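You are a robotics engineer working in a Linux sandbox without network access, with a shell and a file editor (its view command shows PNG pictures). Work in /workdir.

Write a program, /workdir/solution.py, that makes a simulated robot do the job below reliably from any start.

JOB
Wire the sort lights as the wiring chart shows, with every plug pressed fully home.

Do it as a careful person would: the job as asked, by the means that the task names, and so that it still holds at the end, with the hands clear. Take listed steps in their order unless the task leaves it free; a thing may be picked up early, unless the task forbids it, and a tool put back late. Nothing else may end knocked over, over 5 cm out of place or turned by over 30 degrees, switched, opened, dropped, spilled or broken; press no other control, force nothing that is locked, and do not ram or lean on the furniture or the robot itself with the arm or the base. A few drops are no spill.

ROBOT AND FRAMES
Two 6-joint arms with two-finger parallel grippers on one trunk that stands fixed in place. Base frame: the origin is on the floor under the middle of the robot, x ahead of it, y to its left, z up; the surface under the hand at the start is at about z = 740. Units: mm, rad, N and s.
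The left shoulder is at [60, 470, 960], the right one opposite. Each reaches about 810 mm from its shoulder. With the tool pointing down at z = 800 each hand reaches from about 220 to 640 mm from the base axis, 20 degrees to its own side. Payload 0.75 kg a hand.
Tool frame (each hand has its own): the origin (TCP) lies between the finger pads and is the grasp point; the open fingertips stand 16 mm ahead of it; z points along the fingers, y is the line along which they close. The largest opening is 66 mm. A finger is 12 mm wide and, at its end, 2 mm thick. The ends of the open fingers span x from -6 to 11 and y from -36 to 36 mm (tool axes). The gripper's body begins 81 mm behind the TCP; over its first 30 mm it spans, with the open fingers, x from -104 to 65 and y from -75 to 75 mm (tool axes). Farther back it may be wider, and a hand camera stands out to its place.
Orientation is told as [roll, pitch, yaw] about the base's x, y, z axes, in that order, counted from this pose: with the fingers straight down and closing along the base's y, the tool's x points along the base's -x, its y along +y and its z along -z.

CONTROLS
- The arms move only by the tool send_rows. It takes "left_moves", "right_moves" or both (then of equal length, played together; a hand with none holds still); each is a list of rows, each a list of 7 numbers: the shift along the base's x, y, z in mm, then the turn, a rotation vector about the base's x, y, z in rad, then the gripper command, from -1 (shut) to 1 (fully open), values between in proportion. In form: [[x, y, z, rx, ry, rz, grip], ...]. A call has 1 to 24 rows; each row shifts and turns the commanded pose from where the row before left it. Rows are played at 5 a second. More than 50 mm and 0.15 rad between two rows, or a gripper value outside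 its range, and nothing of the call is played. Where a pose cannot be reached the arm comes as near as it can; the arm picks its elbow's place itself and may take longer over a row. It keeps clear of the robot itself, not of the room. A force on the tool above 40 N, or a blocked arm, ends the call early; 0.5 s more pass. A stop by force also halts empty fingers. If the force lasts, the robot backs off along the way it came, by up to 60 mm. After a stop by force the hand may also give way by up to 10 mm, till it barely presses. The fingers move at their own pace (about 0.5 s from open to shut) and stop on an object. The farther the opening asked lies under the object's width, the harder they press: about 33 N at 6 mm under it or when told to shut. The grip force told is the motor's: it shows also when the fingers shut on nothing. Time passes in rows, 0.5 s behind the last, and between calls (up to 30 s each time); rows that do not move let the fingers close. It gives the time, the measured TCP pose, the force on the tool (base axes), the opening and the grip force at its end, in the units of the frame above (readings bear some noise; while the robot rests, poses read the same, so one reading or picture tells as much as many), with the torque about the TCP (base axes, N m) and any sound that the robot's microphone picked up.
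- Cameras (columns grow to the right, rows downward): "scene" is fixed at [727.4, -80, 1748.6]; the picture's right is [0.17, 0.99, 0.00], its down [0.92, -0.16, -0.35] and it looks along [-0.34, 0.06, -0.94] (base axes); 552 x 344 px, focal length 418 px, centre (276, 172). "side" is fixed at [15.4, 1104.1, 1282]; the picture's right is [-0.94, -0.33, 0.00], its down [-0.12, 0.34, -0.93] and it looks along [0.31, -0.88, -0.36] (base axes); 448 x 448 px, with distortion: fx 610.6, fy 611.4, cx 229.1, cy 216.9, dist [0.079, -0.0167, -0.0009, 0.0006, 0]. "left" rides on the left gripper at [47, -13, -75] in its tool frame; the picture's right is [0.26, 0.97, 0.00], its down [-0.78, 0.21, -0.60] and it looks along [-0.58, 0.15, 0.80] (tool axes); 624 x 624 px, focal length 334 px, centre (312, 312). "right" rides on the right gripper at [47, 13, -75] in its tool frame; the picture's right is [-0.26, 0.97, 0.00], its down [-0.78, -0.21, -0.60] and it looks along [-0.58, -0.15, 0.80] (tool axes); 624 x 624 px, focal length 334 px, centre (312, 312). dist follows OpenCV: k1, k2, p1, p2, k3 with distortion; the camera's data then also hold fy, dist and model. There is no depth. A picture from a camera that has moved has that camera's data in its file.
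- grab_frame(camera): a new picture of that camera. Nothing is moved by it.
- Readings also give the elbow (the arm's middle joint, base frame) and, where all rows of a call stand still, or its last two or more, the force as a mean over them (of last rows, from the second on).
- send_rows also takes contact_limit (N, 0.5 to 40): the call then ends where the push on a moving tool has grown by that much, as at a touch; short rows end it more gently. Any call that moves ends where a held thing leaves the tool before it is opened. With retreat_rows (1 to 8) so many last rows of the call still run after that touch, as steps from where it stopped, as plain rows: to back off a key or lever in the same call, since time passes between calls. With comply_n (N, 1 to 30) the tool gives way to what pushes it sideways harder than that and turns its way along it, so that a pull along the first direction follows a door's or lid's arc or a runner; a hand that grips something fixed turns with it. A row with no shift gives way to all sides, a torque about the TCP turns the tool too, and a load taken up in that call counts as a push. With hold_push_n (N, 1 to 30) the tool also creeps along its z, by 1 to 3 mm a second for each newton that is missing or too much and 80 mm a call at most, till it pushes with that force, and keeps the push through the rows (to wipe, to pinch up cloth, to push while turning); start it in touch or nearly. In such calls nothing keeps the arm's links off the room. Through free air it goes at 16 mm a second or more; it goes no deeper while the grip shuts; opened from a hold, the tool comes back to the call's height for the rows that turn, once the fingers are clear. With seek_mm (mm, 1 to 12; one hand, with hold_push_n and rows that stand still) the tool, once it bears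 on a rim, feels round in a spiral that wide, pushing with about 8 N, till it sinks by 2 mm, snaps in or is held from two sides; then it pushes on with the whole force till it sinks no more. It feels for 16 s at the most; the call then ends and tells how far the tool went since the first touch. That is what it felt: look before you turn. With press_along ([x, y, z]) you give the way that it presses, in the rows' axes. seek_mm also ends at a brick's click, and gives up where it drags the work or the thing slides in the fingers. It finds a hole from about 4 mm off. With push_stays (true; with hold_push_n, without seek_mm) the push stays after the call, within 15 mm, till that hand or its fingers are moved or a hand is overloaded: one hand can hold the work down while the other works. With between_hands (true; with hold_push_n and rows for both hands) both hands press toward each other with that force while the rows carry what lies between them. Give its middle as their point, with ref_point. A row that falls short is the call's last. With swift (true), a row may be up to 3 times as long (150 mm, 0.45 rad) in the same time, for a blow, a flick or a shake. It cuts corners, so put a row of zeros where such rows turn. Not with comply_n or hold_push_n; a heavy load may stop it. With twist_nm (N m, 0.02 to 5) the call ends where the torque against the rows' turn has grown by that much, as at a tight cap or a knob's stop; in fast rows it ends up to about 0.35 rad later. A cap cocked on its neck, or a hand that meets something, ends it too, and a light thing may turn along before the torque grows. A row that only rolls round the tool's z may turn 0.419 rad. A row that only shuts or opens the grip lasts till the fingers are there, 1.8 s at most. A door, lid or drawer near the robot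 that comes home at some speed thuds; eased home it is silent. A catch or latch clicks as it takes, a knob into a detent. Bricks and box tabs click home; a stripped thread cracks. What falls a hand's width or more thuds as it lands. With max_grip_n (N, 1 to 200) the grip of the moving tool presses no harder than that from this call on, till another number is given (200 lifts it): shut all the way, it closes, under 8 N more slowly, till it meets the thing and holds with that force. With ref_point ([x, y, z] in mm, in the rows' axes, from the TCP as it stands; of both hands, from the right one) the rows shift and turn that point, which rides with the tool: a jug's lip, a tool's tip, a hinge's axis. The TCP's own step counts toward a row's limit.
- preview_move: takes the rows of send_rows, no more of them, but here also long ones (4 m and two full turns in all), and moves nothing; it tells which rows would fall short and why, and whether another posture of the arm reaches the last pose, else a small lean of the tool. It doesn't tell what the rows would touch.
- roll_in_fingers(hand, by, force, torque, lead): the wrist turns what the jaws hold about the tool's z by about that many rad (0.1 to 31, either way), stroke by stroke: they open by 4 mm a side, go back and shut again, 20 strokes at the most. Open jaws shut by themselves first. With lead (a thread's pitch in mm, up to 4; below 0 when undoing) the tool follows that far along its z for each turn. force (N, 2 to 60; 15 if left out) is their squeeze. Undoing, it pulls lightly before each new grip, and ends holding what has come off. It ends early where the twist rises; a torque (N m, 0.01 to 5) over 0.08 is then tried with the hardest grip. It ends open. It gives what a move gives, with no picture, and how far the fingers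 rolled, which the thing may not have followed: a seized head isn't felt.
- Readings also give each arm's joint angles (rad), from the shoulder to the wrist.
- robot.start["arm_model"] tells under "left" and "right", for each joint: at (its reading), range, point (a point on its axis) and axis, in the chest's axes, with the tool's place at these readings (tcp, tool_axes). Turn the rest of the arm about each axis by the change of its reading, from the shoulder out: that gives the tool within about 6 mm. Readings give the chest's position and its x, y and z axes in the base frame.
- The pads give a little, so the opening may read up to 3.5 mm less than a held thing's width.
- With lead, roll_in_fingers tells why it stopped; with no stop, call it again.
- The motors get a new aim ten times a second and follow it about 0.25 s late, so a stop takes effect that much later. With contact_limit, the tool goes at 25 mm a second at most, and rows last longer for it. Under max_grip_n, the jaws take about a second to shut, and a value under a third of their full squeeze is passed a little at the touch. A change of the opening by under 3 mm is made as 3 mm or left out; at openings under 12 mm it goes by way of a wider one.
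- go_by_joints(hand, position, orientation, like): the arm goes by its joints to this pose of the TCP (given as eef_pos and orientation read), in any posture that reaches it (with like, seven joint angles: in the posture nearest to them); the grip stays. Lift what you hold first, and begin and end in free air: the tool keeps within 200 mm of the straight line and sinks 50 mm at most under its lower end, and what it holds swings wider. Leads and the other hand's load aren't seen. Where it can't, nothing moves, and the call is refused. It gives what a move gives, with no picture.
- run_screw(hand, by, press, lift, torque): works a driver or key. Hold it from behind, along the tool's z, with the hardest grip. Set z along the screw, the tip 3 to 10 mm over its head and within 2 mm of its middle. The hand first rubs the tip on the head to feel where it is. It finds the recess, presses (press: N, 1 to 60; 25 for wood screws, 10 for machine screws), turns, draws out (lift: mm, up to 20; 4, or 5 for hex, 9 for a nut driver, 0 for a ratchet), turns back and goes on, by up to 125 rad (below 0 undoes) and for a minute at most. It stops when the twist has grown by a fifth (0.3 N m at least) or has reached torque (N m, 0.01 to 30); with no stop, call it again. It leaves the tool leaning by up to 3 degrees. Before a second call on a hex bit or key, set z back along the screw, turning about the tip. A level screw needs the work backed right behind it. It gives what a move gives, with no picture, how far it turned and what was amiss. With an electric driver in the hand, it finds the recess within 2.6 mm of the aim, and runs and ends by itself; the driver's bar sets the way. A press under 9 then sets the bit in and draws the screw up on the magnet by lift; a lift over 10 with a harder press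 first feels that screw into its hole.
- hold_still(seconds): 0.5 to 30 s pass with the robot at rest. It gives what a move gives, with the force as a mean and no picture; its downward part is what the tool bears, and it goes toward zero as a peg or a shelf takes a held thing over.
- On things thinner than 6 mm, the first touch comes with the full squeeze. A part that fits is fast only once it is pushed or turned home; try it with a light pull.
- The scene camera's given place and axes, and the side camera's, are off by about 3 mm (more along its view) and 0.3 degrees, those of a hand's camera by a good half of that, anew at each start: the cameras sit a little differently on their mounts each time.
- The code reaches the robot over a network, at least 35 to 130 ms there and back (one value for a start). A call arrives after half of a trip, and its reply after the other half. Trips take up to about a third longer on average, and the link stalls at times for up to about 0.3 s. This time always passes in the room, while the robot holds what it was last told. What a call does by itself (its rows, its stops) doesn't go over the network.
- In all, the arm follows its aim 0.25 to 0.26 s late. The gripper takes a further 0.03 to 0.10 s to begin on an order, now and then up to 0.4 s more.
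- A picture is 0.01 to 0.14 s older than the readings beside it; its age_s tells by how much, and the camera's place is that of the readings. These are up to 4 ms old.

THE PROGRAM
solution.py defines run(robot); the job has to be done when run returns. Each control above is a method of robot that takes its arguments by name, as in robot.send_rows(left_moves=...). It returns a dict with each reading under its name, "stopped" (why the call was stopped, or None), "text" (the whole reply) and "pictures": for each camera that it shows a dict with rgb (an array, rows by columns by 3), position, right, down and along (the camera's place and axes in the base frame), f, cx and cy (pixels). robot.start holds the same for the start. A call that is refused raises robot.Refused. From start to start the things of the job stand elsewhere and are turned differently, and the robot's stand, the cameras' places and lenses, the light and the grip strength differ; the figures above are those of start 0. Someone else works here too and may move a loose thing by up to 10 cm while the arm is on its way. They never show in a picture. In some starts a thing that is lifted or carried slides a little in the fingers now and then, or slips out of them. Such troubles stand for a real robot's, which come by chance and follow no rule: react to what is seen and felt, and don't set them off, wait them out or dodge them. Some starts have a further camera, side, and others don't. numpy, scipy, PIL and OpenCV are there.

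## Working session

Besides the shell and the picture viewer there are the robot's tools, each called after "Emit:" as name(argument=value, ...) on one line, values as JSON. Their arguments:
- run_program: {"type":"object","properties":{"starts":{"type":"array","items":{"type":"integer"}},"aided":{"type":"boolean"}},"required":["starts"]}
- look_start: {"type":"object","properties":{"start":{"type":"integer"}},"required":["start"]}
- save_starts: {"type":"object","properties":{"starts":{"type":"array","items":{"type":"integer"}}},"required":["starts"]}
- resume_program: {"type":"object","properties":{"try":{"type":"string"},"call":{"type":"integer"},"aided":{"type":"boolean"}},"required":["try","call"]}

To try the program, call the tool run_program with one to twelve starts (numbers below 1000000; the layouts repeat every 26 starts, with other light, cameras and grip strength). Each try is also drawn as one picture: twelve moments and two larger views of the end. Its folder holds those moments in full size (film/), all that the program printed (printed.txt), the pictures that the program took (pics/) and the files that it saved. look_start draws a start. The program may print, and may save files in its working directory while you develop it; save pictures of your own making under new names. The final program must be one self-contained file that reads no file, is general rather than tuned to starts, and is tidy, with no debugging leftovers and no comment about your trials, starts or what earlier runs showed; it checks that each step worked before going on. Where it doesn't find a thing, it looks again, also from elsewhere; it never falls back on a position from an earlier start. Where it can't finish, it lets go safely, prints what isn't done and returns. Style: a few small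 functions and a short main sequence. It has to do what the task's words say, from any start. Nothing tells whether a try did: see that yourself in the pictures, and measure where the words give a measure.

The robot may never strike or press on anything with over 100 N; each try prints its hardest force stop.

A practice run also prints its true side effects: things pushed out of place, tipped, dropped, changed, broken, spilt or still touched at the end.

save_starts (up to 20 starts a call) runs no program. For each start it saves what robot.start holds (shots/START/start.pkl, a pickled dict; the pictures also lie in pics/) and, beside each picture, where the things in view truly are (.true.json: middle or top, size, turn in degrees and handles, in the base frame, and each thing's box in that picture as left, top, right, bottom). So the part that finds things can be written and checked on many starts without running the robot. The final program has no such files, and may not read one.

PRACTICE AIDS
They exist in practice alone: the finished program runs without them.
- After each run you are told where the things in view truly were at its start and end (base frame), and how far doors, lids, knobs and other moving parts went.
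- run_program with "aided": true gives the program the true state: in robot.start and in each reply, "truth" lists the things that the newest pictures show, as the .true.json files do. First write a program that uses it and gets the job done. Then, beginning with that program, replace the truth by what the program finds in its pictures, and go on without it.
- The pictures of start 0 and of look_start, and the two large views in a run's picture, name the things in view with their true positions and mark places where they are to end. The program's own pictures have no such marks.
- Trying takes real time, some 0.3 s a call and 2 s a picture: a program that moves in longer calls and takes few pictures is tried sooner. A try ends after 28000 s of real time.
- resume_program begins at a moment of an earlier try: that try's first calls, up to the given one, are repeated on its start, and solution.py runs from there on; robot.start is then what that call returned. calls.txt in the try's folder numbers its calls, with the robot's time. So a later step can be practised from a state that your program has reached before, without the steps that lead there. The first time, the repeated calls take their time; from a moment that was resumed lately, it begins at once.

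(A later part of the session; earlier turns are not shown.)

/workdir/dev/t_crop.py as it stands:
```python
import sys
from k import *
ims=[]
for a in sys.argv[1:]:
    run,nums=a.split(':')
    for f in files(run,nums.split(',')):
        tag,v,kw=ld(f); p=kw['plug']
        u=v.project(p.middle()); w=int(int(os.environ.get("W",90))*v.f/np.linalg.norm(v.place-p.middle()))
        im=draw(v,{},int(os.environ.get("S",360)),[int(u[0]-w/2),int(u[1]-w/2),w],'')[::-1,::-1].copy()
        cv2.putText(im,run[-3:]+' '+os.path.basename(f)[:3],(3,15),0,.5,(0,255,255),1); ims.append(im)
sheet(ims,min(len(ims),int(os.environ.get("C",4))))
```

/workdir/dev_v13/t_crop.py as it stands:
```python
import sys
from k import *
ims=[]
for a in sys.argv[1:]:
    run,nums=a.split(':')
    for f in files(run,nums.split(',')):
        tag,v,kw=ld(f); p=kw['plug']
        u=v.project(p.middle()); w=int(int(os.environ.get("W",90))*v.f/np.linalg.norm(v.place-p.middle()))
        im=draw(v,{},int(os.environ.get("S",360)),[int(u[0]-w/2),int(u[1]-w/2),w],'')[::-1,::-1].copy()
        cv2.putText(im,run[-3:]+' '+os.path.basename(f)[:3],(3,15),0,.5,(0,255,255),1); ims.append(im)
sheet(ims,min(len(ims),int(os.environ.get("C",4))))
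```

Emit:
run_program(starts=[303,308,245,253,312,313,314,315,316,317,318,319])

```text
start 303: the program ran to its end; ended at 1629 s after 1432 calls; force stops 0; side effects: none; picture: runs/072_start303/film.png
truly, at the start (base frame, mm): power lead middle [359.0, 152.0, 743.0]; power plug middle [461.0, 176.0, 746.0], turned -91.0 degrees; power plug middle [462.0, 125.0, 746.0], turned -94.0 degrees; scanner lead middle [338.0, -95.0, 743.0]; scanner plug middle [439.0, -53.0, 746.0], turned -75.0 degrees; scanner plug middle [438.0, -103.0, 746.0], turned -78.0 degrees; link lead middle [344.0, 328.0, 743.0]; link plug middle [451.0, 319.0, 747.0], turned -108.0 degrees; link plug middle [434.0, 270.0, 747.0], turned -108.0 degrees; link lead middle [337.0, 49.0, 743.0]; link plug middle [441.0, 66.0, 747.0], turned -93.0 degrees; link plug middle [441.0, 22.0, 747.0], turned -96.0 degrees; link lead middle [360.0, -180.0, 743.0]; link plug middle [464.0, -165.0, 747.0], turned -96.0 degrees; link plug middle [463.0, -214.0, 747.0], turned -98.0 degrees; link lead middle [349.0, -325.0, 743.0]
truly, at the end (base frame, mm): power lead middle [541.0, 215.0, 810.0]; power plug middle [555.0, 320.0, 796.0], turned 177.0 degrees; power plug middle [554.0, 142.0, 797.0], turned 88.0 degrees; scanner lead middle [600.0, 156.0, 845.0]; scanner plug middle [555.0, 92.0, 797.0], turned -90.0 degrees; scanner plug middle [555.0, 230.0, 797.0], turned 91.0 degrees; link lead middle [564.0, -39.0, 819.0]; link plug middle [555.0, -27.0, 794.0], turned 90.0 degrees; link plug middle [555.0, 42.0, 794.0], turned 90.0 degrees; link lead middle [573.0, -87.0, 815.0]; link plug middle [555.0, -71.0, 794.0], turned -90.0 degrees; link plug middle [555.0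, -126.0, 794.0], turned 89.0 degrees; link lead middle [570.0, -145.0, 827.0]; link plug middle [555.0, -224.0, 794.0], turned -89.0 degrees; link plug middle [555.0, -170.0, 794.0], turned 90.0 degrees; link lead middle [535.0, -294.0, 799.0]
forced ['A OUT', 'CONTROLLER DATA']
C OUT - D IN: the plug sits badly in the fingers
A OUT - B IN: this hand cannot bring the plug to its socket as it holds it
CONTROLLER OUT - A IN: this hand cannot bring the plug to its socket as it holds it
SCANNER DATA - CONTROLLER DATA: this hand cannot bring the plug to its socket as it holds it
SCANNER DATA - CONTROLLER DATA: the plug sits badly in the fingers
SCANNER DATA - CONTROLLER DATA: this hand cannot bring the plug to its socket as it holds it
A OUT - B IN: the other end of the lead in B IN is not found
A OUT: the plug still shows a gap of 1.6 mm
SCANNER DATA - CONTROLLER DATA: the plug sits badly in the fingers
All leads are wired and their plugs are home.

start 308: the program ran to its end; ended at 2007 s after 1713 calls; force stops 0; side effects: none; picture: runs/072_start308/film.png
truly, at the start (base frame, mm): power lead middle [341.0, 213.0, 744.0]; power plug middle [411.0, 293.0, 746.0], turned -55.0 degrees; power plug middle [440.0, 251.0, 746.0], turned -55.0 degrees; scanner lead middle [318.0, 90.0, 743.0]; scanner plug middle [420.0, 64.0, 746.0], turned -119.0 degrees; scanner plug middle [394.0, 18.0, 746.0], turned -119.0 degrees; link lead middle [380.0, 427.0, 743.0]; link plug middle [484.0, 455.0, 747.0], turned -89.0 degrees; link plug middle [485.0, 403.0, 747.0], turned -89.0 degrees; link lead middle [324.0, 170.0, 744.0]; link plug middle [432.0, 173.0, 747.0], turned -102.0 degrees; link plug middle [420.0, 122.0, 747.0], turned -102.0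 degrees; link lead middle [370.0, -103.0, 743.0]; link plug middle [472.0, -68.0, 747.0], turned -84.0 degrees; link plug middle [477.0, -119.0, 747.0], turned -84.0 degrees; link lead middle [288.0, -162.0, 743.0]
truly, at the end (base frame, mm): power lead middle [566.0, 308.0, 826.0]; power plug middle [555.0, 419.0, 797.0], turned 90.0 degrees; power plug middle [555.0, 242.0, 796.0], turned -91.0 degrees; scanner lead middle [540.0, 228.0, 809.0]; scanner plug middle [554.0, 330.0, 797.0], turned 90.0 degrees; scanner plug middle [555.0, 192.0, 797.0], turned 88.0 degrees; link lead middle [588.0, 134.0, 874.0]; link plug middle [555.0, 142.0, 794.0], turned -90.0 degrees; link plug middle [555.0, 73.0, 794.0], turned -90.0 degrees; link lead middle [563.0, 34.0, 826.0]; link plug middle [555.0, -26.0, 794.0], turned -90.0 degrees; link plug middle [555.0, 28.0, 794.0], turned 90.0 degrees; link lead middle [543.0, -67.0, 811.0]; link plug middle [555.0, -124.0, 794.0], turned -91.0 degrees; link plug middle [555.0, -70.0, 794.0], turned 90.0 degrees; link lead middle [557.0, -133.0, 821.0]
forced ['C IN', 'SCANNER DATA']
A OUT - B IN: this hand cannot bring the plug to its socket as it holds it
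CONTROLLER OUT - A IN: the plug does not find the socket A IN
CONTROLLER OUT - A IN: the plug does not find the socket A IN
CONTROLLER OUT - A IN: the plug does not find the socket A IN
CONTROLLER OUT - A IN: the fingers do not hold the plug
CONTROLLER OUT - A IN: the fingers do not come down beside the plug
CONTROLLER OUT - A IN: the fingers do not come down beside the plug
CONTROLLER OUT - A IN: the fingers do not come down beside the plug
CONTROLLER OUT - A IN: the plug is not where it was seen
CONTROLLER OUT - A IN: the fingers do not hold the plug
CONTROLLER OUT - A IN: this hand cannot bring the plug to its socket as it holds it
POWER DC - CONTROLLER DC: the plug is not where it was seen
POWER DC - CONTROLLER DC: the fingers do not come down beside the plug
C IN: stopped in row 2 (right hand): the held thing left the tool; the commanded pose is now the measured one
B OUT - C IN: this hand cannot bring the plug to its socket as it holds it
All leads are wired and their plugs are home.

start 245: the program ran to its end; ended at 1364 s after 1152 calls; force stops 3, the hardest at 57 N; side effects: none; picture: runs/072_start245/film.png
truly, at the start (base frame, mm): power lead middle [270.0, 388.0, 743.0]; power plug middle [372.0, 415.0, 746.0], turned -90.0 degrees; power plug middle [372.0, 363.0, 746.0], turned -90.0 degrees; scanner lead middle [299.0, 142.0, 745.0]; scanner plug middle [405.0, 136.0, 746.0], turned -107.0 degrees; scanner plug middle [388.0, 86.0, 746.0], turned -106.0 degrees; link lead middle [263.0, 481.0, 743.0]; link plug middle [368.0, 504.0, 747.0], turned -91.0 degrees; link plug middle [367.0, 452.0, 747.0], turned -91.0 degrees; link lead middle [293.0, 191.0, 743.0]; link plug middle [374.0, 261.0, 747.0], turned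 -63.0 degrees; link plug middle [398.0, 215.0, 747.0], turned -63.0 degrees; link lead middle [265.0, 57.0, 743.0]; link plug middle [370.0, 36.0, 747.0], turned -115.0 degrees; link plug middle [348.0, -11.0, 747.0], turned -115.0 degrees; link lead middle [286.0, -71.0, 743.0]
truly, at the end (base frame, mm): power lead middle [471.0, 415.0, 813.0]; power plug middle [505.0, 520.0, 796.0], turned 90.0 degrees; power plug middle [505.0, 342.0, 796.0], turned -90.0 degrees; scanner lead middle [517.0, 361.0, 880.0]; scanner plug middle [505.0, 292.0, 797.0], turned 88.0 degrees; scanner plug middle [505.0, 429.0, 797.0], turned -90.0 degrees; link lead middle [551.0, 219.0, 875.0]; link plug middle [505.0, 172.0, 794.0], turned 90.0 degrees; link plug middle [505.0, 242.0, 794.0], turned 90.0 degrees; link lead middle [472.0, 62.0, 807.0]; link plug middle [505.0, 129.0, 794.0], turned 90.0 degrees; link plug middle [505.0, 74.0, 794.0], turned 90.0 degrees; link lead middle [491.0, -21.0, 882.0]; link plug middle [505.0, 30.0, 794.0], turned 89.0 degrees; link plug middle [505.0, -24.0, 794.0], turned -89.0 degrees; link lead middle [493.0, -44.0, 818.0]
forced ['B IN', 'CONTROLLER DC']
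D OUT - BUZZER IN: stopped in row 19 (right hand): the held thing left the tool; the commanded pose is now the measured one
D OUT - BUZZER IN: the fingers do not come down beside the plug
D OUT - BUZZER IN: the fingers do not come down beside the plug
D OUT - BUZZER IN: the fingers do not come down beside the plug
D OUT - BUZZER IN: the fingers do not come down beside the plug
A OUT - B IN: this hand cannot bring the plug to its socket as it holds it
All leads are wired and their plugs are home.

start 253: the program ran to its end; ended at 1421 s after 1238 calls; force stops 2, the hardest at 45 N; side effects: none; picture: runs/072_start253/film.png
truly, at the start (base frame, mm): power lead middle [356.0, 210.0, 743.0]; power plug middle [440.0, 275.0, 746.0], turned -66.0 degrees; power plug middle [461.0, 227.0, 746.0], turned -66.0 degrees; scanner lead middle [372.0, 35.0, 744.0]; scanner plug middle [473.0, 62.0, 746.0], turned -88.0 degrees; scanner plug middle [475.0, 11.0, 746.0], turned -91.0 degrees; link lead middle [329.0, 368.0, 743.0]; link plug middle [436.0, 380.0, 747.0], turned -97.0 degrees; link plug middle [430.0, 329.0, 747.0], turned -97.0 degrees; link lead middle [347.0, 101.0, 745.0]; link plug middle [429.0, 177.0, 747.0], turned -60.0 degrees; link plug middle [445.0, 130.0, 747.0], turned -58.0 degrees; link lead middle [373.0, -76.0, 743.0]; link plug middle [480.0, -71.0, 747.0], turned -101.0 degrees; link plug middle [470.0, -122.0, 747.0], turned -101.0 degrees; link lead middle [292.0, -237.0, 743.0]
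truly, at the end (base frame, mm): power lead middle [546.0, 321.0, 857.0]; power plug middle [555.0, 242.0, 796.0], turned 88.0 degrees; power plug middle [555.0, 420.0, 796.0], turned 3.0 degrees; scanner lead middle [551.0, 231.0, 814.0]; scanner plug middle [555.0, 330.0, 797.0], turned -89.0 degrees; scanner plug middle [555.0, 193.0, 797.0], turned 90.0 degrees; link lead middle [537.0, 67.0, 804.0]; link plug middle [555.0, 142.0, 794.0], turned 90.0 degrees; link plug middle [555.0, 72.0, 794.0], turned 88.0 degrees; link lead middle [606.0, -14.0, 867.0]; link plug middle [555.0, -26.0, 794.0], turned 90.0 degrees; link plug middle [555.0, 29.0, 794.0], turned 90.0 degrees; link lead middle [528.0, -70.0, 794.0]; link plug middle [555.0, -123.0, 794.0], turned -89.0 degrees; link plug middle [555.0, -70.0, 794.0], turned 90.0 degrees; link lead middle [561.0, -155.0, 828.0]
forced ['C OUT', 'CONTROLLER DATA']
B OUT - C IN: this hand cannot bring the plug to its socket as it holds it
B OUT - C IN: this hand cannot bring the plug to its socket as it holds it
CONTROLLER OUT - A IN: this hand cannot bring the plug to its socket as it holds it
CONTROLLER OUT - A IN: this hand cannot bring the plug to its socket as it holds it
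SCANNER DATA - CONTROLLER DATA: the fingers do not come down beside the plug
SCANNER DATA - CONTROLLER DATA: this hand cannot bring the plug to its socket as it holds it
pressing in C OUT: stopped in row 1 (right hand): the held thing left the tool; the commanded pose is now the measured one
pressing in CONTROLLER DATA: stopped in row 2 (left hand): the force on the tool passed its limit at 45 N (the readings are from after the stop); the commanded pose is now the measured one
CONTROLLER DATA: the plug still shows a gap of 4.7 mm
All leads are wired and their plugs are home.

start 312: the program ran to its end; ended at 1154 s after 986 calls; force stops 0; side effects: none; picture: runs/072_start312/film.png
truly, at the start (base frame, mm): power lead middle [345.0, 251.0, 743.0]; power plug middle [450.0, 262.0, 746.0], turned -98.0 degrees; power plug middle [443.0, 211.0, 746.0], turned -98.0 degrees; scanner lead middle [327.0, -27.0, 743.0]; scanner plug middle [425.0, 13.0, 746.0], turned -82.0 degrees; scanner plug middle [432.0, -39.0, 746.0], turned -82.0 degrees; link lead middle [302.0, 339.0, 743.0]; link plug middle [408.0, 353.0, 747.0], turned -96.0 degrees; link plug middle [403.0, 301.0, 747.0], turned -96.0 degrees; link lead middle [323.0, 94.0, 743.0]; link plug middle [420.0, 139.0, 747.0], turned -79.0 degrees; link plug middle [430.0, 88.0, 747.0], turned -79.0 degrees; link lead middle [288.0, -157.0, 745.0]; link plug middle [379.0, -95.0, 747.0], turned -70.0 degrees; link plug middle [395.0, -153.0, 750.0], turned -72.0 degrees; link lead middle [366.0, -184.0, 743.0]
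truly, at the end (base frame, mm): power lead middle [568.0, 276.0, 840.0]; power plug middle [555.0, 370.0, 796.0], turned 89.0 degrees; power plug middle [555.0, 192.0, 796.0], turned 89.0 degrees; scanner lead middle [576.0, 207.0, 880.0]; scanner plug middle [555.0, 143.0, 797.0], turned 90.0 degrees; scanner plug middle [555.0, 280.0, 797.0], turned -91.0 degrees; link lead middle [553.0, 6.0, 817.0]; link plug middle [555.0, 92.0, 794.0], turned 90.0 degrees; link plug middle [555.0, 23.0, 794.0], turned 90.0 degrees; link lead middle [541.0, -29.0, 794.0]; link plug middle [555.0, -76.0, 794.0], turned 91.0 degrees; link plug middle [555.0, -22.0, 794.0], turned 91.0 degrees; link lead middle [591.0, -165.0, 825.0]; link plug middle [555.0, -120.0, 794.0], turned 90.0 degrees; link plug middle [555.0, -174.0, 794.0], turned 91.0 degrees; link lead middle [575.0, -242.0, 887.0]
forced ['D OUT', 'CONTROLLER DC']
All leads are wired and their plugs are home.

start 313: the program ran to its end; ended at 2374 s after 2092 calls; force stops 2, the hardest at 48 N; side effects: none; picture: runs/072_start313/film.png
truly, at the start (base frame, mm): power lead middle [326.0, 208.0, 743.0]; power plug middle [429.0, 230.0, 746.0], turned -92.0 degrees; power plug middle [428.0, 178.0, 746.0], turned -92.0 degrees; scanner lead middle [266.0, -37.0, 743.0]; scanner plug middle [341.0, 36.0, 747.0], turned -59.0 degrees; scanner plug middle [367.0, -9.0, 746.0], turned -60.0 degrees; link lead middle [303.0, 370.0, 743.0]; link plug middle [404.0, 333.0, 747.0], turned -124.0 degrees; link plug middle [375.0, 290.0, 747.0], turned -124.0 degrees; link lead middle [310.0, 43.0, 743.0]; link plug middle [407.0, 91.0, 747.0], turned -77.0 degrees; link plug middle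 [418.0, 40.0, 747.0], turned -77.0 degrees; link lead middle [247.0, -187.0, 743.0]; link plug middle [322.0, -110.0, 747.0], turned -58.0 degrees; link plug middle [349.0, -154.0, 747.0], turned -58.0 degrees; link lead middle [321.0, -250.0, 743.0]
truly, at the end (base frame, mm): power lead middle [471.0, 259.0, 792.0]; power plug middle [505.0, 370.0, 796.0], turned 177.0 degrees; power plug middle [504.0, 192.0, 797.0], turned 89.0 degrees; scanner lead middle [485.0, 181.0, 812.0]; scanner plug middle [506.0, 280.0, 797.0], turned 90.0 degrees; scanner plug middle [505.0, 142.0, 797.0], turned 90.0 degrees; link lead middle [557.0, 67.0, 869.0]; link plug middle [505.0, 22.0, 794.0], turned 90.0 degrees; link plug middle [505.0, 92.0, 794.0], turned 90.0 degrees; link lead middle [489.0, -30.0, 796.0]; link plug middle [505.0, -76.0, 794.0], turned -90.0 degrees; link plug middle [505.0, -22.0, 794.0], turned 89.0 degrees; link lead middle [505.0, -163.0, 822.0]; link plug middle [505.0, -174.0, 794.0], turned 90.0 degrees; link plug middle [505.0, -119.0, 794.0], turned 90.0 degrees; link lead middle [477.0, -194.0, 794.0]
forced ['C IN', 'SCANNER DATA']
A OUT - B IN: this hand cannot bring the plug to its socket as it holds it
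A OUT - B IN: the plug sits badly in the fingers
SCANNER DATA - CONTROLLER DATA: this hand cannot bring the plug to its socket as it holds it
B OUT - C IN: the other end of the lead in B OUT is not found
B OUT - C IN: this hand cannot bring the plug to its socket as it holds it
B OUT - C IN: this hand cannot bring the plug to its socket as it holds it
SCANNER DATA - CONTROLLER DATA: the plug is not where it was seen
SCANNER DATA - CONTROLLER DATA: the plug is not where it was seen
SCANNER DATA - CONTROLLER DATA: the plug is not where it was seen
SCANNER DATA - CONTROLLER DATA: the plug is not where it was seen
SCANNER DATA - CONTROLLER DATA: the plug is not where it was seen
SCANNER DATA - CONTROLLER DATA: the plug is not where it was seen
SCANNER DATA - CONTROLLER DATA: the plug is not where it was seen
pressing in D IN: the fingers have slid off the plug
C IN: the plug still shows a gap of 1.8 mm
B OUT - C IN: this hand cannot bring the plug to its socket as it holds it
C IN: the plug still shows a gap of 1.1 mm
D IN: the plug in D IN is hidden from near by
C IN: the plug still shows a gap of 0.7 mm
B OUT - C IN: this hand cannot bring the plug to its socket as it holds it
B OUT - C IN: the plug sits badly in the fingers
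Not done: no plug is home in C IN, D IN.

start 314: the program ran to its end; ended at 1262 s after 1126 calls; force stops 0; side effects: none; picture: runs/072_start314/film.png
truly, at the start (base frame, mm): power lead middle [346.0, 219.0, 743.0]; power plug middle [440.0, 267.0, 746.0], turned -77.0 degrees; power plug middle [452.0, 216.0, 746.0], turned -77.0 degrees; scanner lead middle [342.0, 43.0, 743.0]; scanner plug middle [439.0, 84.0, 746.0], turned -81.0 degrees; scanner plug middle [446.0, 33.0, 746.0], turned -81.0 degrees; link lead middle [271.0, 313.0, 743.0]; link plug middle [378.0, 328.0, 747.0], turned -96.0 degrees; link plug middle [372.0, 276.0, 747.0], turned -96.0 degrees; link lead middle [373.0, 140.0, 743.0]; link plug middle [474.0, 176.0, 747.0], turned -84.0 degrees; link plug middle [479.0, 124.0, 747.0], turned -84.0 degrees; link lead middle [359.0, -106.0, 743.0]; link plug middle [452.0, -51.0, 747.0], turned -73.0 degrees; link plug middle [467.0, -101.0, 747.0], turned -73.0 degrees; link lead middle [353.0, -242.0, 743.0]
truly, at the end (base frame, mm): power lead middle [559.0, 345.0, 810.0]; power plug middle [555.0, 242.0, 796.0], turned 90.0 degrees; power plug middle [554.0, 420.0, 796.0], turned 180.0 degrees; scanner lead middle [582.0, 263.0, 863.0]; scanner plug middle [555.0, 192.0, 797.0], turned 89.0 degrees; scanner plug middle [555.0, 330.0, 797.0], turned -91.0 degrees; link lead middle [537.0, 85.0, 795.0]; link plug middle [555.0, 72.0, 794.0], turned 91.0 degrees; link plug middle [555.0, 143.0, 794.0], turned -90.0 degrees; link lead middle [598.0, -15.0, 878.0]; link plug middle [555.0, -26.0, 794.0], turned 89.0 degrees; link plug middle [555.0, 28.0, 794.0], turned 91.0 degrees; link lead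 middle [540.0, -51.0, 805.0]; link plug middle [555.0, -70.0, 794.0], turned 90.0 degrees; link plug middle [555.0, -124.0, 794.0], turned 90.0 degrees; link lead middle [548.0, -137.0, 828.0]
forced ['D OUT', 'POWER DC']
B OUT - C IN: this hand cannot bring the plug to its socket as it holds it
CONTROLLER OUT - A IN: this hand cannot bring the plug to its socket as it holds it
CONTROLLER OUT - A IN: this hand cannot bring the plug to its socket as it holds it
pressing in B OUT: stopped in row 1 (right hand): the held thing left the tool; the commanded pose is now the measured one
POWER DC - CONTROLLER DC: the fingers do not hold the plug
All leads are wired and their plugs are home.

start 315: the program ran to its end; ended at 1281 s after 1077 calls; force stops 0; side effects: none; picture: runs/072_start315/film.png
truly, at the start (base frame, mm): power lead middle [291.0, 275.0, 744.0]; power plug middle [388.0, 320.0, 746.0], turned -79.0 degrees; power plug middle [395.0, 268.0, 747.0], turned -77.0 degrees; scanner lead middle [321.0, 68.0, 743.0]; scanner plug middle [424.0, 49.0, 746.0], turned -115.0 degrees; scanner plug middle [402.0, 1.0, 746.0], turned -115.0 degrees; link lead middle [296.0, 407.0, 743.0]; link plug middle [397.0, 444.0, 747.0], turned -84.0 degrees; link plug middle [403.0, 392.0, 747.0], turned -84.0 degrees; link lead middle [327.0, 226.0, 743.0]; link plug middle [427.0, 186.0, 747.0], turned -125.0 degrees; link plug middle [396.0, 144.0, 747.0], turned -125.0 degrees; link lead middle [266.0, -60.0, 743.0]; link plug middle [372.0, -77.0, 747.0], turned -113.0 degrees; link plug middle [351.0, -125.0, 747.0], turned -113.0 degrees; link lead middle [272.0, -185.0, 743.0]
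truly, at the end (base frame, mm): power lead middle [496.0, 304.0, 813.0]; power plug middle [506.0, 420.0, 797.0], turned 90.0 degrees; power plug middle [505.0, 242.0, 796.0], turned 89.0 degrees; scanner lead middle [515.0, 274.0, 881.0]; scanner plug middle [505.0, 330.0, 797.0], turned -90.0 degrees; scanner plug middle [505.0, 192.0, 797.0], turned 92.0 degrees; link lead middle [487.0, 65.0, 804.0]; link plug middle [505.0, 142.0, 794.0], turned 90.0 degrees; link plug middle [505.0, 72.0, 794.0], turned 90.0 degrees; link lead middle [499.0, -51.0, 825.0]; link plug middle [505.0, -26.0, 794.0], turned 89.0 degrees; link plug middle [505.0, 28.0, 794.0], turned 89.0 degrees; link lead middle [508.0, -46.0, 818.0]; link plug middle [505.0, -70.0, 794.0], turned 90.0 degrees; link plug middle [505.0, -124.0, 794.0], turned 90.0 degrees; link lead middle [554.0, -179.0, 811.0]
forced ['C OUT', 'POWER DC']
C OUT - D IN: this hand cannot bring the plug to its socket as it holds it
All leads are wired and their plugs are home.

start 316: the program ran to its end; ended at 1332 s after 1149 calls; force stops 0; side effects: none; picture: runs/072_start316/film.png
truly, at the start (base frame, mm): power lead middle [356.0, 331.0, 743.0]; power plug middle [461.0, 340.0, 746.0], turned -99.0 degrees; power plug middle [453.0, 289.0, 746.0], turned -99.0 degrees; scanner lead middle [327.0, 60.0, 743.0]; scanner plug middle [403.0, 132.0, 746.0], turned -60.0 degrees; scanner plug middle [429.0, 87.0, 746.0], turned -60.0 degrees; link lead middle [326.0, 438.0, 743.0]; link plug middle [433.0, 449.0, 747.0], turned -98.0 degrees; link plug middle [425.0, 398.0, 747.0], turned -98.0 degrees; link lead middle [376.0, 168.0, 743.0]; link plug middle [470.0, 218.0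, 747.0], turned -73.0 degrees; link plug middle [485.0, 168.0, 747.0], turned -73.0 degrees; link lead middle [328.0, -38.0, 744.0]; link plug middle [427.0, 5.0, 747.0], turned -81.0 degrees; link plug middle [435.0, -47.0, 747.0], turned -81.0 degrees; link lead middle [264.0, -78.0, 743.0]
truly, at the end (base frame, mm): power lead middle [541.0, 363.0, 809.0]; power plug middle [555.0, 470.0, 796.0], turned 88.0 degrees; power plug middle [555.0, 292.0, 796.0], turned 89.0 degrees; scanner lead middle [581.0, 313.0, 865.0]; scanner plug middle [555.0, 242.0, 797.0], turned 89.0 degrees; scanner plug middle [555.0, 380.0, 797.0], turned -90.0 degrees; link lead middle [537.0, 114.0, 804.0]; link plug middle [555.0, 192.0, 794.0], turned 90.0 degrees; link plug middle [555.0, 122.0, 794.0], turned 89.0 degrees; link lead middle [535.0, 7.0, 806.0]; link plug middle [555.0, 78.0, 794.0], turned 90.0 degrees; link plug middle [555.0, 24.0, 794.0], turned 91.0 degrees; link lead middle [532.0, -17.0, 794.0]; link plug middle [555.0, -74.0, 794.0], turned -89.0 degrees; link plug middle [555.0, -20.0, 794.0], turned 90.0 degrees; link lead middle [536.0, -104.0, 803.0]
forced ['D IN', 'POWER DC']
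C OUT - D IN: the plug sits badly in the fingers
POWER DC - CONTROLLER DC: the arm has not arrived
All leads are wired and their plugs are home.

start 317: the program ran to its end; ended at 1386 s after 1154 calls; force stops 0; side effects: none; picture: runs/072_start317/film.png
truly, at the start (base frame, mm): power lead middle [334.0, 372.0, 743.0]; power plug middle [439.0, 372.0, 746.0], turned -104.0 degrees; power plug middle [426.0, 322.0, 746.0], turned -104.0 degrees; scanner lead middle [369.0, 152.0, 743.0]; scanner plug middle [474.0, 138.0, 746.0], turned -112.0 degrees; scanner plug middle [454.0, 90.0, 746.0], turned -112.0 degrees; link lead middle [374.0, 552.0, 743.0]; link plug middle [482.0, 558.0, 747.0], turned -101.0 degrees; link plug middle [472.0, 507.0, 747.0], turned -101.0 degrees; link lead middle [357.0, 249.0, 743.0]; link plug middle [464.0, 261.0, 747.0], turned -97.0 degrees; link plug middle [457.0, 209.0, 747.0], turned -97.0 degrees; link lead middle [333.0, 31.0, 743.0]; link plug middle [440.0, 46.0, 747.0], turned -96.0 degrees; link plug middle [434.0, -6.0, 747.0], turned -96.0 degrees; link lead middle [294.0, -115.0, 743.0]
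truly, at the end (base frame, mm): power lead middle [543.0, 404.0, 808.0]; power plug middle [555.0, 520.0, 796.0], turned 179.0 degrees; power plug middle [555.0, 342.0, 796.0], turned 88.0 degrees; scanner lead middle [573.0, 339.0, 832.0]; scanner plug middle [555.0, 430.0, 797.0], turned -92.0 degrees; scanner plug middle [555.0, 292.0, 797.0], turned 90.0 degrees; link lead middle [601.0, 221.0, 875.0]; link plug middle [555.0, 172.0, 794.0], turned 90.0 degrees; link plug middle [555.0, 242.0, 794.0], turned 90.0 degrees; link lead middle [607.0, 111.0, 851.0]; link plug middle [555.0, 128.0, 794.0], turned 91.0 degrees; link plug middle [555.0, 74.0, 794.0], turned 90.0 degrees; link lead middle [531.0, 24.0, 857.0]; link plug middle [555.0, 30.0, 794.0], turned -91.0 degrees; link plug middle [555.0, -24.0, 794.0], turned 91.0 degrees; link lead middle [537.0, -53.0, 804.0]
forced ['A OUT', 'CONTROLLER DATA']
C OUT - D IN: this hand cannot bring the plug to its socket as it holds it
CONTROLLER OUT - A IN: this hand cannot bring the plug to its socket as it holds it
A OUT: the fingers do not hold the plug
A OUT: the plug still shows a gap of 0.9 mm
SCANNER DATA - CONTROLLER DATA: this hand cannot bring the plug to its socket as it holds it
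All leads are wired and their plugs are home.

start 318: the program ran to its end; ended at 1322 s after 1141 calls; force stops 4, the hardest at 46 N; side effects: none; picture: runs/072_start318/film.png
truly, at the start (base frame, mm): power lead middle [307.0, 336.0, 743.0]; power plug middle [410.0, 358.0, 746.0], turned -92.0 degrees; power plug middle [409.0, 306.0, 746.0], turned -92.0 degrees; scanner lead middle [249.0, 160.0, 743.0]; scanner plug middle [351.0, 135.0, 746.0], turned -118.0 degrees; scanner plug middle [327.0, 89.0, 746.0], turned -118.0 degrees; link lead middle [310.0, 415.0, 743.0]; link plug middle [394.0, 482.0, 747.0], turned -65.0 degrees; link plug middle [416.0, 435.0, 747.0], turned -65.0 degrees; link lead middle [265.0, 220.0, 745.0]; link plug middle [367.0, 257.0, 747.0], turned -83.0 degrees; link plug middle [371.0, 205.0, 747.0], turned -83.0 degrees; link lead middle [279.0, -14.0, 743.0]; link plug middle [380.0, 23.0, 747.0], turned -84.0 degrees; link plug middle [386.0, -29.0, 747.0], turned -83.0 degrees; link lead middle [306.0, -175.0, 743.0]
truly, at the end (base frame, mm): power lead middle [503.0, 369.0, 823.0]; power plug middle [505.0, 470.0, 796.0], turned 145.0 degrees; power plug middle [505.0, 292.0, 796.0], turned 88.0 degrees; scanner lead middle [550.0, 317.0, 872.0]; scanner plug middle [505.0, 242.0, 797.0], turned 90.0 degrees; scanner plug middle [505.0, 380.0, 797.0], turned 90.0 degrees; link lead middle [456.0, 121.0, 788.0]; link plug middle [505.0, 193.0, 794.0], turned 90.0 degrees; link plug middle [505.0, 123.0, 794.0], turned 90.0 degrees; link lead middle [557.0, 62.0, 868.0]; link plug middle [505.0, 24.0, 794.0], turned 90.0 degrees; link plug middle [505.0, 78.0, 794.0], turned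 90.0 degrees; link lead middle [522.0, 0.0, 827.0]; link plug middle [505.0, -74.0, 794.0], turned -90.0 degrees; link plug middle [505.0, -20.0, 794.0], turned 90.0 degrees; link lead middle [506.0, -88.0, 833.0]
forced ['A OUT', 'SCANNER DATA']
pressing in POWER DC: stopped in row 2 (left hand): the force on the tool passed its limit at 46 N (the readings are from after the stop); the commanded pose is now the measured one
pressing in POWER DC: stopped in row 2 (left hand): the force on the tool passed its limit at 46 N (the readings are from after the stop); the commanded pose is now the measured one
pressing in POWER DC: stopped in row 2 (left hand): the force on the tool passed its limit at 46 N (the readings are from after the stop); the commanded pose is now the measured one
pressing in SCANNER DATA: stopped in row 2 (left hand): the held thing left the tool; the commanded pose is now the measured one
pressing in POWER DC: stopped in row 1 (left hand): the held thing left the tool; the commanded pose is now the measured one
pressing in POWER DC: stopped in row 1 (left hand): the held thing left the tool; the commanded pose is now the measured one
All leads are wired and their plugs are home.

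start 319: the program ran to its end; ended at 1706 s after 1457 calls; force stops 0; side effects: none; picture: runs/072_start319/film.png
truly, at the start (base frame, mm): power lead middle [327.0, 93.0, 743.0]; power plug middle [385.0, 161.0, 746.0], turned -69.0 degrees; power plug middle [442.0, 128.0, 746.0], turned -64.0 degrees; scanner lead middle [297.0, -39.0, 743.0]; scanner plug middle [398.0, -12.0, 746.0], turned -89.0 degrees; scanner plug middle [399.0, -64.0, 746.0], turned -89.0 degrees; link lead middle [293.0, 311.0, 743.0]; link plug middle [400.0, 301.0, 747.0], turned -109.0 degrees; link plug middle [383.0, 252.0, 747.0], turned -109.0 degrees; link lead middle [347.0, 89.0, 747.0]; link plug middle [457.0, 84.0, 748.0], turned -106.0 degrees; link plug middle [437.0, 32.0, 747.0], turned -104.0 degrees; link lead middle [327.0, -156.0, 743.0]; link plug middle [432.0, -132.0, 747.0], turned -91.0 degrees; link plug middle [431.0, -184.0, 747.0], turned -91.0 degrees; link lead middle [282.0, -237.0, 743.0]
truly, at the end (base frame, mm): power lead middle [549.0, 218.0, 824.0]; power plug middle [555.0, 320.0, 796.0], turned 88.0 degrees; power plug middle [555.0, 142.0, 796.0], turned -10.0 degrees; scanner lead middle [578.0, 160.0, 870.0]; scanner plug middle [555.0, 92.0, 797.0], turned 88.0 degrees; scanner plug middle [555.0, 230.0, 797.0], turned -90.0 degrees; link lead middle [547.0, 3.0, 797.0]; link plug middle [555.0, -28.0, 794.0], turned -90.0 degrees; link plug middle [555.0, 42.0, 794.0], turned 90.0 degrees; link lead middle [527.0, -78.0, 798.0]; link plug middle [555.0, -72.0, 794.0], turned -90.0 degrees; link plug middle [555.0, -126.0, 794.0], turned 90.0 degrees; link lead middle [591.0, -157.0, 816.0]; link plug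 middle [555.0, -224.0, 794.0], turned -88.0 degrees; link plug middle [555.0, -170.0, 794.0], turned 90.0 degrees; link lead middle [570.0, -241.0, 840.0]
forced ['A OUT', 'CONTROLLER DC']
B OUT - C IN: the plug does not find the socket C IN
A OUT - B IN: this hand cannot bring the plug to its socket as it holds it
SCANNER DATA - CONTROLLER DATA: the plug sits badly in the fingers
A OUT - B IN: the other end of the lead in B IN is not found
pressing in CONTROLLER DC: stopped in row 1 (left hand): the held thing left the tool; the commanded pose is now the measured one
CONTROLLER DC: the fingers do not hold the plug
CONTROLLER DC: the plug has not stayed in CONTROLLER DC
POWER DC - CONTROLLER DC: the other end of the lead in POWER DC is not found
All leads are wired and their plugs are home.
```

```bash
cd /workdir/dev && grep -n "standing\|SEATED\|AGAIN\|UNPLUG\|TROUBLE\|HEARD\|KEEP.*stand" ../runs/072_start313/log.txt | cut -c1-130 | awk '/KEEP/{k=$2;next}{print k, $0}' | grep "C IN\|D IN\|TROUBLE\|HEARD" | tail -75
```

```text
133 1549:HEARD heard: snap
134 1556:standing C IN 0.36 1.00 [0.5 -0.5 6.4] [-3.47 -1.76 0.34]
135 1574:standing C IN 0.50 1.00 [0.49 -0.13 2.03] [-0.80 -1.91 -0.11]
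136 1590:standing C IN 0.33 1.00 [0.4 -0.4 6.5] [-4.64 -0.81 0.26]
137 1608:standing C IN 0.53 1.00 [0.2 -0.3 5.5] [-2.82 -0.97 -0.13]
137 1609:SEATED C IN 1384.50 PROUD
138 1614:standing C IN 0.67 1.00 [0.08 -0.05 -2.57] [-0.88 0.11 3.44]
152 1723:HEARD heard: pop
152 1761:TROUBLE the plug is not where it was seen
152 1779:TROUBLE the plug is not where it was seen
152 1797:TROUBLE the plug is not where it was seen
152 1814:TROUBLE the plug is not where it was seen
152 1833:TROUBLE the plug is not where it was seen
152 1849:TROUBLE the plug is not where it was seen
152 1866:TROUBLE the plug is not where it was seen
168 1890:HEARD heard: pop
168 1914:HEARD heard: snap
172 1983:HEARD heard: snap
187 2090:standing D IN 0.37 0.52 [0.30 -1.28 0.49] [-1.89 0.16 -0.78]
187 2091:AGAIN D IN
188 2096:standing D IN 0.38 0.58 [-0.23 -0.42 0.75] [1.46 -1.03 1.21]
189 2100:standing D IN 0.36 0.55 [-0.22 -0.99 -1.71] [0.68 -0.88 1.57]
189 2109:TROUBLE in press the fingers have slid off the plug
190 2113:standing D IN 0.35 0.60 [0.62 -0.84 0.23] [0.75 0.93 1.08]
191 2118:standing D IN 0.35 0.56 [0.55 -0.66 0.19] [-1.01 1.58 -0.95]
193 2126:standing C IN 0.55 1.00 [-0.11 0.58 -2.21] [1.94 0.43 1.71]
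193 2127:AGAIN C IN
194 2131:standing C IN 0.53 1.00 [-0.20 0.96 -2.34] [-0.14 -0.49 3.54]
195 2135:standing C IN 0.62 1.00 [-0.16 -0.02 -1.87] [-0.39 -0.07 3.21]
196 2154:standing C IN 0.53 1.00 [-0.12 -0.33 2.89] [-0.05 0.30 1.40]
197 2171:standing C IN 0.57 1.00 [-0.00 -0.34 2.05] [0.76 0.23 1.69]
198 2188:standing C IN 0.51 1.00 [-0.36 -0.37 2.44] [0.80 -0.32 1.36]
199 2193:standing C IN 0.61 1.00 [0.29 -0.16 1.84] [-1.28 0.93 1.51]
199 2194:UNPLUG C IN
200 2199:standing C IN 0.55 1.00 [0.11 0.09 2.41] [0.57 0.03 1.57]
200 2216:HEARD heard: pop
200 2279:TROUBLE holding this hand cannot bring the plug to its socket as it holds it 12.70
200 2285:TROUBLE this hand cannot bring the plug to its socket as it holds it
211 2378:standing C IN 0.55 1.00 [-0.30 -0.36 -1.65] [-1.91 -1.08 2.50]
211 2392:HEARD heard: snap
212 2399:standing C IN 0.50 1.00 [-0.30 0.08 3.03] [-2.92 -0.87 2.65]
213 2417:standing C IN 0.50 1.00 [-0.44 0.25 2.33] [-2.49 -0.98 2.52]
214 2435:standing C IN 0.52 1.00 [-0.38 -0.29 -3.27] [-2.79 -1.14 2.64]
214 2436:SEATED C IN 2047.80
215 2441:standing C IN 0.55 1.00 [0.06 0.06 1.05] [-2.79 -0.01 2.84]
227 2498:standing D IN 0.33 0.53 [0.70 -0.69 0.40] [0.30 1.84 0.95]
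227 2499:AGAIN D IN
228 2504:standing D IN 0.31 0.52 [-0.0 0.1 8.2] [-1.81 -0.09 -0.26]
229 2508:standing D IN 0.27 0.52 [0.1 -0.0 8.2] [-1.96 0.23 0.14]
230 2513:standing D IN 0.36 0.75 [-0.0 0.0 8.3] [-1.87 -0.29 0.79]
230 2514:TROUBLE the plug in D IN is hidden from near by
232 2522:standing C IN 0.53 1.00 [0.09 0.39 -2.15] [3.01 1.22 2.00]
232 2523:AGAIN C IN
233 2527:standing C IN 0.55 1.00 [-0.08 0.68 0.45] [-0.19 0.21 3.14]
234 2531:standing C IN 0.52 1.00 [0.05 -0.12 1.23] [-1.81 0.22 3.37]
235 2548:standing C IN 0.53 1.00 [-0.19 -0.22 2.41] [-2.61 -0.50 1.89]
236 2566:standing C IN 0.51 1.00 [-0.07 -0.30 2.23] [-0.72 0.18 0.43]
237 2585:standing C IN 0.53 1.00 [-0.06 -0.46 2.42] [0.54 0.34 0.59]
238 2590:standing C IN 0.58 1.00 [0.36 -0.28 0.74] [-0.95 1.13 0.68]
238 2591:UNPLUG C IN
239 2595:standing C IN 0.56 1.00 [0.147 0.264 -0.081] [0.09 0.46 0.84]
239 2613:HEARD heard: pop
239 2662:TROUBLE holding this hand cannot bring the plug to its socket as it holds it 12.70
239 2668:TROUBLE this hand cannot bring the plug to its socket as it holds it
239 2698:TROUBLE holding the plug sits badly in the fingers 12.70
239 2704:TROUBLE the plug sits badly in the fingers
246 2709:standing C IN 0.33 0.33 [-0.07 -0.36 0.61] [0.95 -0.25 0.77]
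246 2746:HEARD heard: snap
250 2751:standing C IN 0.32 1.00 [-0.47 0.28 -0.49] [-3.14 1.20 -0.18]
251 2768:standing C IN 0.40 1.00 [-0.7 -0.1 5.7] [-3.89 0.12 0.52]
252 2787:standing C IN 0.40 1.00 [-0.6 -0.2 7.9] [-3.99 0.47 0.47]
253 2807:standing C IN 0.38 1.00 [0.5 -0.5 6.7] [-9.6 1.6 0.5]
254 2826:standing C IN 0.36 1.00 [-0.8 0.5 5.5] [-3.42 0.17 -0.62]
254 2827:SEATED C IN 2347.20 PROUD
255 2832:standing C IN 0.69 1.00 [0.22 -0.36 0.36] [-0.99 1.04 0.29]
```

```bash
cd /workdir/dev && grep -n "standing\|SEATED\|AGAIN\|UNPLUG\|TROUBLE\|HEARD\|CARRY\|KEEP.*stand" ../runs/072_start318/log.txt | cut -c1-130 | awk '/KEEP/{k=$2;next}{print k, $0}' | grep "POWER DC\|TROUBLE" | tail -25; for s in 245 253 313 318; do grep -n -B2 "passed its limit" ../runs/072_start$s/log.txt | cut -c1-170 | head -9; done; grep -n "SPREAD" ../runs/072_start245/log.txt
```

```text
78 984:CARRY POWER DC 0 None 
82 1019:standing POWER DC 0.72 1.00 [-0.6 -0.8 5.1] [-3.24 -1.27 0.35]
82 1035:TROUBLE in press stopped in row 2 (left hand): the force on the tool passed its limit at 46 N (the readings are from after th
83 1039:standing POWER DC 0.71 1.00 [-0.15 -0.23 4.74] [-2.10 -1.03 -0.64]
84 1064:standing POWER DC 0.57 1.00 [-0.22 -1.68 4.99] [0.05 -1.71 -1.47]
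84 1080:TROUBLE in press stopped in row 2 (left hand): the force on the tool passed its limit at 46 N (the readings are from after th
85 1084:standing POWER DC 0.63 1.00 [-0.38 -0.64 4.30] [2.10 -2.27 0.25]
85 1098:TROUBLE in press stopped in row 2 (left hand): the force on the tool passed its limit at 46 N (the readings are from after th
86 1102:standing POWER DC 0.59 1.00 [-0.19 -0.41 3.93] [-2.12 -1.52 -0.42]
86 1103:SEATED POWER DC 986.50 PROUD
120 1439:TROUBLE in press stopped in row 2 (left hand): the held thing left the tool; the commanded pose is now the measured one
123 1453:standing POWER DC 0.61 1.00 [0.0 -0.6 5.1] [-0.03 -0.09 -1.71]
123 1454:AGAIN POWER DC
124 1459:standing POWER DC 0.57 1.00 [-0.0 -0.6 5.0] [-0.61 -0.36 -2.23]
124 1466:TROUBLE in press stopped in row 1 (left hand): the held thing left the tool; the commanded pose is now the measured one
125 1470:standing POWER DC 0.60 1.00 [-0.5 0.4 6.5] [2.44 -0.53 1.76]
125 1476:TROUBLE in press stopped in row 1 (left hand): the held thing left the tool; the commanded pose is now the measured one
126 1480:standing POWER DC 0.60 1.00 [-1.0 0.5 7.4] [9.1 -1.7 1.7]
127 1502:standing POWER DC 0.37 1.00 [0.04 -1.77 2.91] [1.70 0.34 1.69]
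128 1521:standing POWER DC 0.42 1.00 [-0.72 1.29 -0.73] [1.42 -1.72 -0.59]
129 1526:standing POWER DC 0.40 1.00 [-0.13 1.39 -0.81] [0.97 -0.19 -0.78]
1571-  back 26 [-1.46 1.30 -1.46] [-2.6, 1.9, 32.7] 9.50 True
1572-  back 28 [-2.09 1.30 -2.14] [-4.4, 2.1, 36.7] 9.50 True
1573:TROUBLE in press stopped in row 2 (left hand): the force on the tool passed its limit at 45 N (the readings are from after the stop); the commanded pose is now the m
1033-  back 24 [5.8 0.1 -3.3] [-4.2, 0.7, 32.6] 7.90 False
1034-  back 26 [6.7 -0.0 -3.7] [-10.5, 0.1, 36.1] 7.90 False
1035:TROUBLE in press stopped in row 2 (left hand): the force on the tool passed its limit at 46 N (the readings are from after the stop); the commanded pose is now the m
--
1078-  rock [-0.0 -6.0 -0.0] [5.5 0.1 -3.3] [-9.4, 5.3, 33.0] 8.40 False
1079-  rock [6.0 0.0 0.0] [5.9 0.1 -3.4] [-15.2, 1.5, 35.8] 8.40 False
1080:TROUBLE in press stopped in row 2 (left hand): the force on the tool passed its limit at 46 N (the readings are from after the stop); the commanded pose is now the m
--
1096-  back 24 [3.44 0.08 -3.01] [-4.1, 1.2, 30.9] 7.70 False
439:SPREAD 60.20 [-11.2 8.3 19.2] [-15.6, -1.0, 14.3]
464:SPREAD 59.30 [-12.4 5.8 16.5] [-21.2, -6.4, 14.3]
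489:SPREAD 60.20 [-10.6 8.0 20.2] [-14.4, -1.5, 14.0]
514:SPREAD 60.20 [-13.3 6.3 13.2] [-21.6, -7.2, 14.4]
```

```bash
cd /workdir/dev && W=110 S=300 C=6 python3 t_crop.py 072_start313:134,138,187,191,193,199,215,227,230,238,254,255 072_start318:82,86,123,127,128,129; cp a.png a1.png; ls ../runs/072_start313/film; grep -n -i "force\|stop" ../runs/072_start245/calls.txt | head
```

```text
00_0s.png
01_81s.png
02_156s.png
03_298s.png
04_541s.png
05_716s.png
06_916s.png
07_1195s.png
08_1633s.png
09_1811s.png
10_2114s.png
11_2374s.png
```

View /workdir/dev/a1.png

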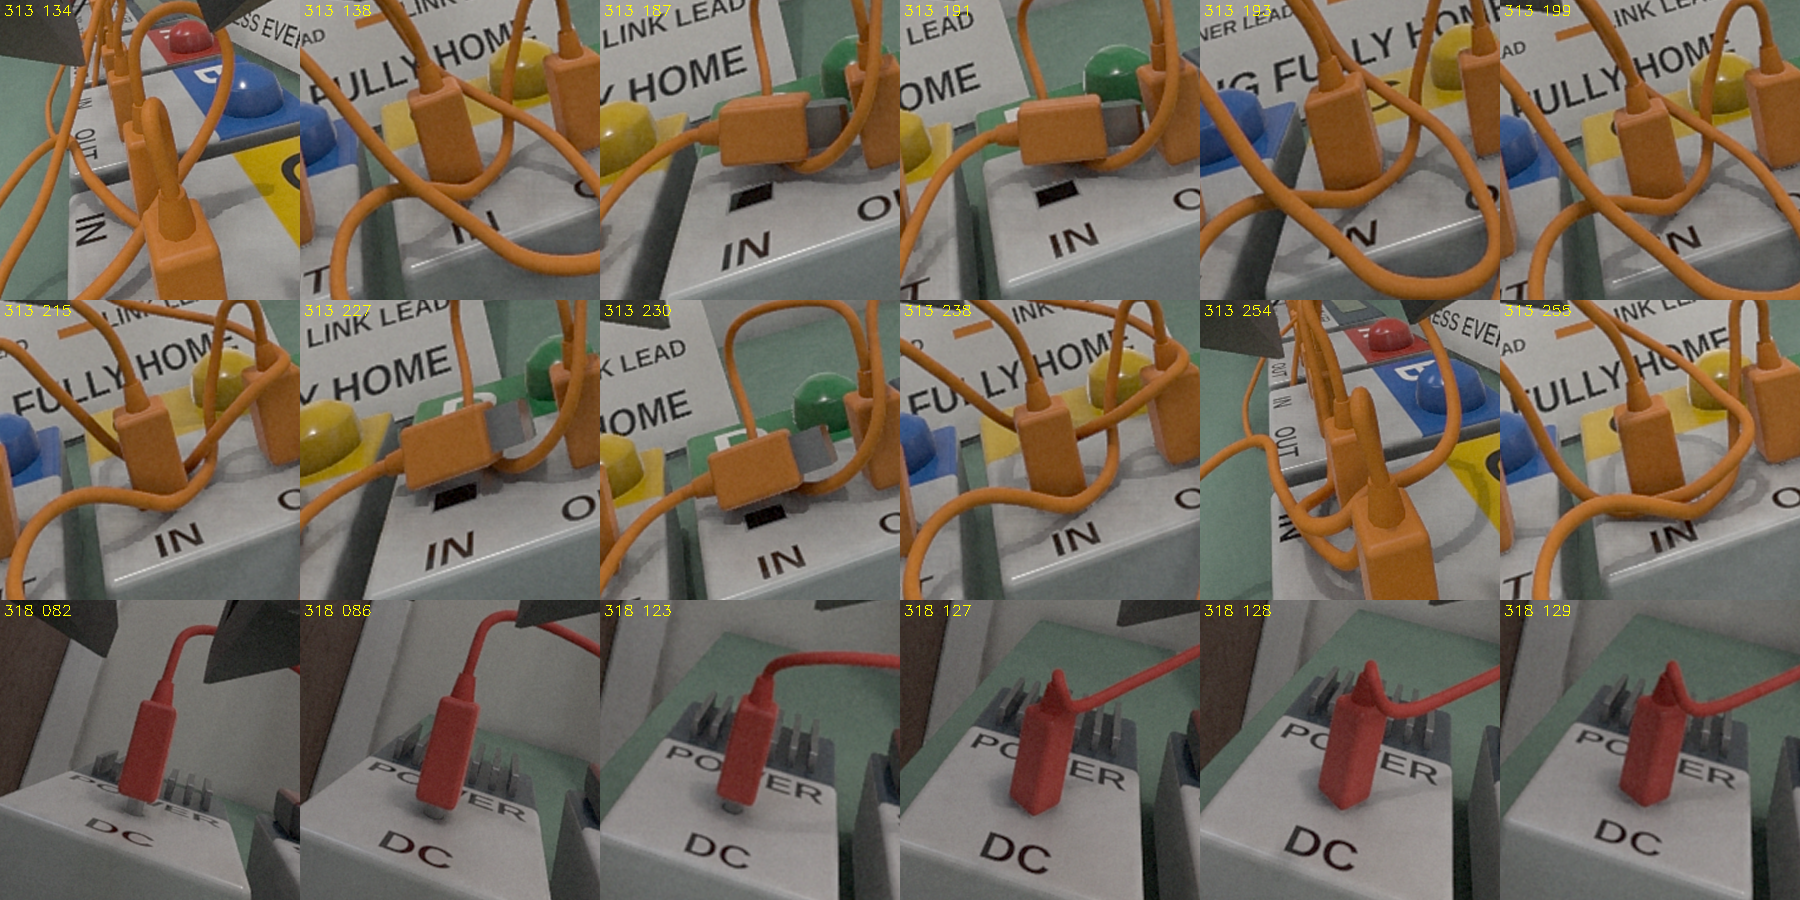

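```bash
cd /workdir/dev && for d in ../runs/072_*; do echo $d $(grep -c UNPLUG $d/log.txt) $(grep -c "heard: pop" $d/log.txt) "maxwipeF" $(grep "  wipe" $d/log.txt | sed 's/.*\] \[\([^]]*\)\] [0-9.]* \[.*/\1/' | awk -F, '{f=sqrt($1*$1+$2*$2+$3*$3); if(f>m)m=f}END{print m}'); done; grep -n "UNPLUG\|heard: pop\|  wipe\|LAY DOWN\|CARRY\|DRAW\|creep\|TROUBLE\|PLAN" ../runs/072_start313/log.txt | awk -F: '$1>1200 && $1<1620' | cut -c1-170
```

```text
../runs/072_start245 2 2 maxwipeF 12.0607
../runs/072_start253 2 2 maxwipeF 15.1677
../runs/072_start303 3 3 maxwipeF 14.0986
../runs/072_start308 2 2 maxwipeF 14.0581
../runs/072_start312 2 2 maxwipeF 10.4024
../runs/072_start313 6 7 maxwipeF 9.92421
../runs/072_start314 2 2 maxwipeF 11.0386
../runs/072_start315 2 2 maxwipeF 10.6348
../runs/072_start316 2 2 maxwipeF 12.474
../runs/072_start317 2 1 maxwipeF 9.62808
../runs/072_start318 2 2 maxwipeF 12.5638
../runs/072_start319 4 4 maxwipeF 16.1923
1227:UNPLUG C IN
1251:HEARD heard: pop
1253:LAY DOWN [316.6 -149.8 747.0] [180.0 -0.0 0.0] [180.0 -0.0 0.0]
1258:HEARD heard: pop
1259:  creep [390.0 -197.3 790.0] [393.1 -195.1 806.2] [0.53 0.38 2.13 1.18 0.40 -0.39] [7.4, -3.0, 5.6] 1096.10
1264:  wipe [-1.31 0.66 0.62] [-6.6, -5.2, 2.1] 29.88 [0.68 0.62 1.57 2.57 -0.58 -2.00]
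1266:  wipe [-1.37 0.03 2.41] [-3.7, -1.5, 6.6] 29.88 [0.68 0.65 1.58 2.53 -0.55 -1.95]
1268:  wipe [0.40 -0.10 2.04] [6.4, 5.7, -3.2] 29.88 [0.76 0.56 1.78 2.40 -0.50 -1.73]
1347:TROUBLE the other end of the lead in B OUT is not found
1349:  creep [308.8 -221.2 1010.0] [309.8 -214.5 1005.6] [1.03 -0.01 1.82 -0.43 1.36 -1.45] [3.5, 6.8, 0.0] 1157.30
1351:UNPLUG B OUT
1374:HEARD heard: pop
1376:CARRY B OUT 0 [272.5 -162.7 740.0] 
1379:DRAW 0 0 [1.31 0.09 1.19 2.33 -1.54 -1.99]
1380:  creep [307.5 -104.6 1210.0] [313.4 -99.6 1226.1] [1.31 0.12 1.10 2.32 -1.56 -2.01] [2.1, -1.7, -5.9] 1194.90
1446:PLAN ['C IN'] right 72 [347.2 -211.4 745.0] [165.4 2.1 -12.9] 0.75 0.00 [0.61 0.63 1.78 0.28 0.94 0.71] 2.56
1461:TROUBLE holding this hand cannot bring the plug to its socket as it holds it 12.70
1462:LAY DOWN [316.5 -149.8 747.0] [180.0 -0.0 0.0] [180.0 25.0 33.0]
1467:TROUBLE this hand cannot bring the plug to its socket as it holds it
1475:PLAN ['C IN'] right 60 [323.4 -136.7 745.8] [154.4 2.8 -13.5] 0.84 0.00 [0.69 0.74 1.61 0.51 1.07 0.85] 2.16
1489:TROUBLE holding this hand cannot bring the plug to its socket as it holds it 13.00
1490:LAY DOWN [316.5 -179.8 747.0] [180.0 -0.0 0.0] [180.0 25.0 147.0]
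1495:TROUBLE this hand cannot bring the plug to its socket as it holds it
1504:PLAN ['C IN'] right 56 [308.8 -183.8 749.6] [163.0 4.1 88.6] 0.90 0.98 [0.62 0.69 1.72 0.48 1.12 0.66] 11.82
1518:CARRY C IN 0 None Q
```

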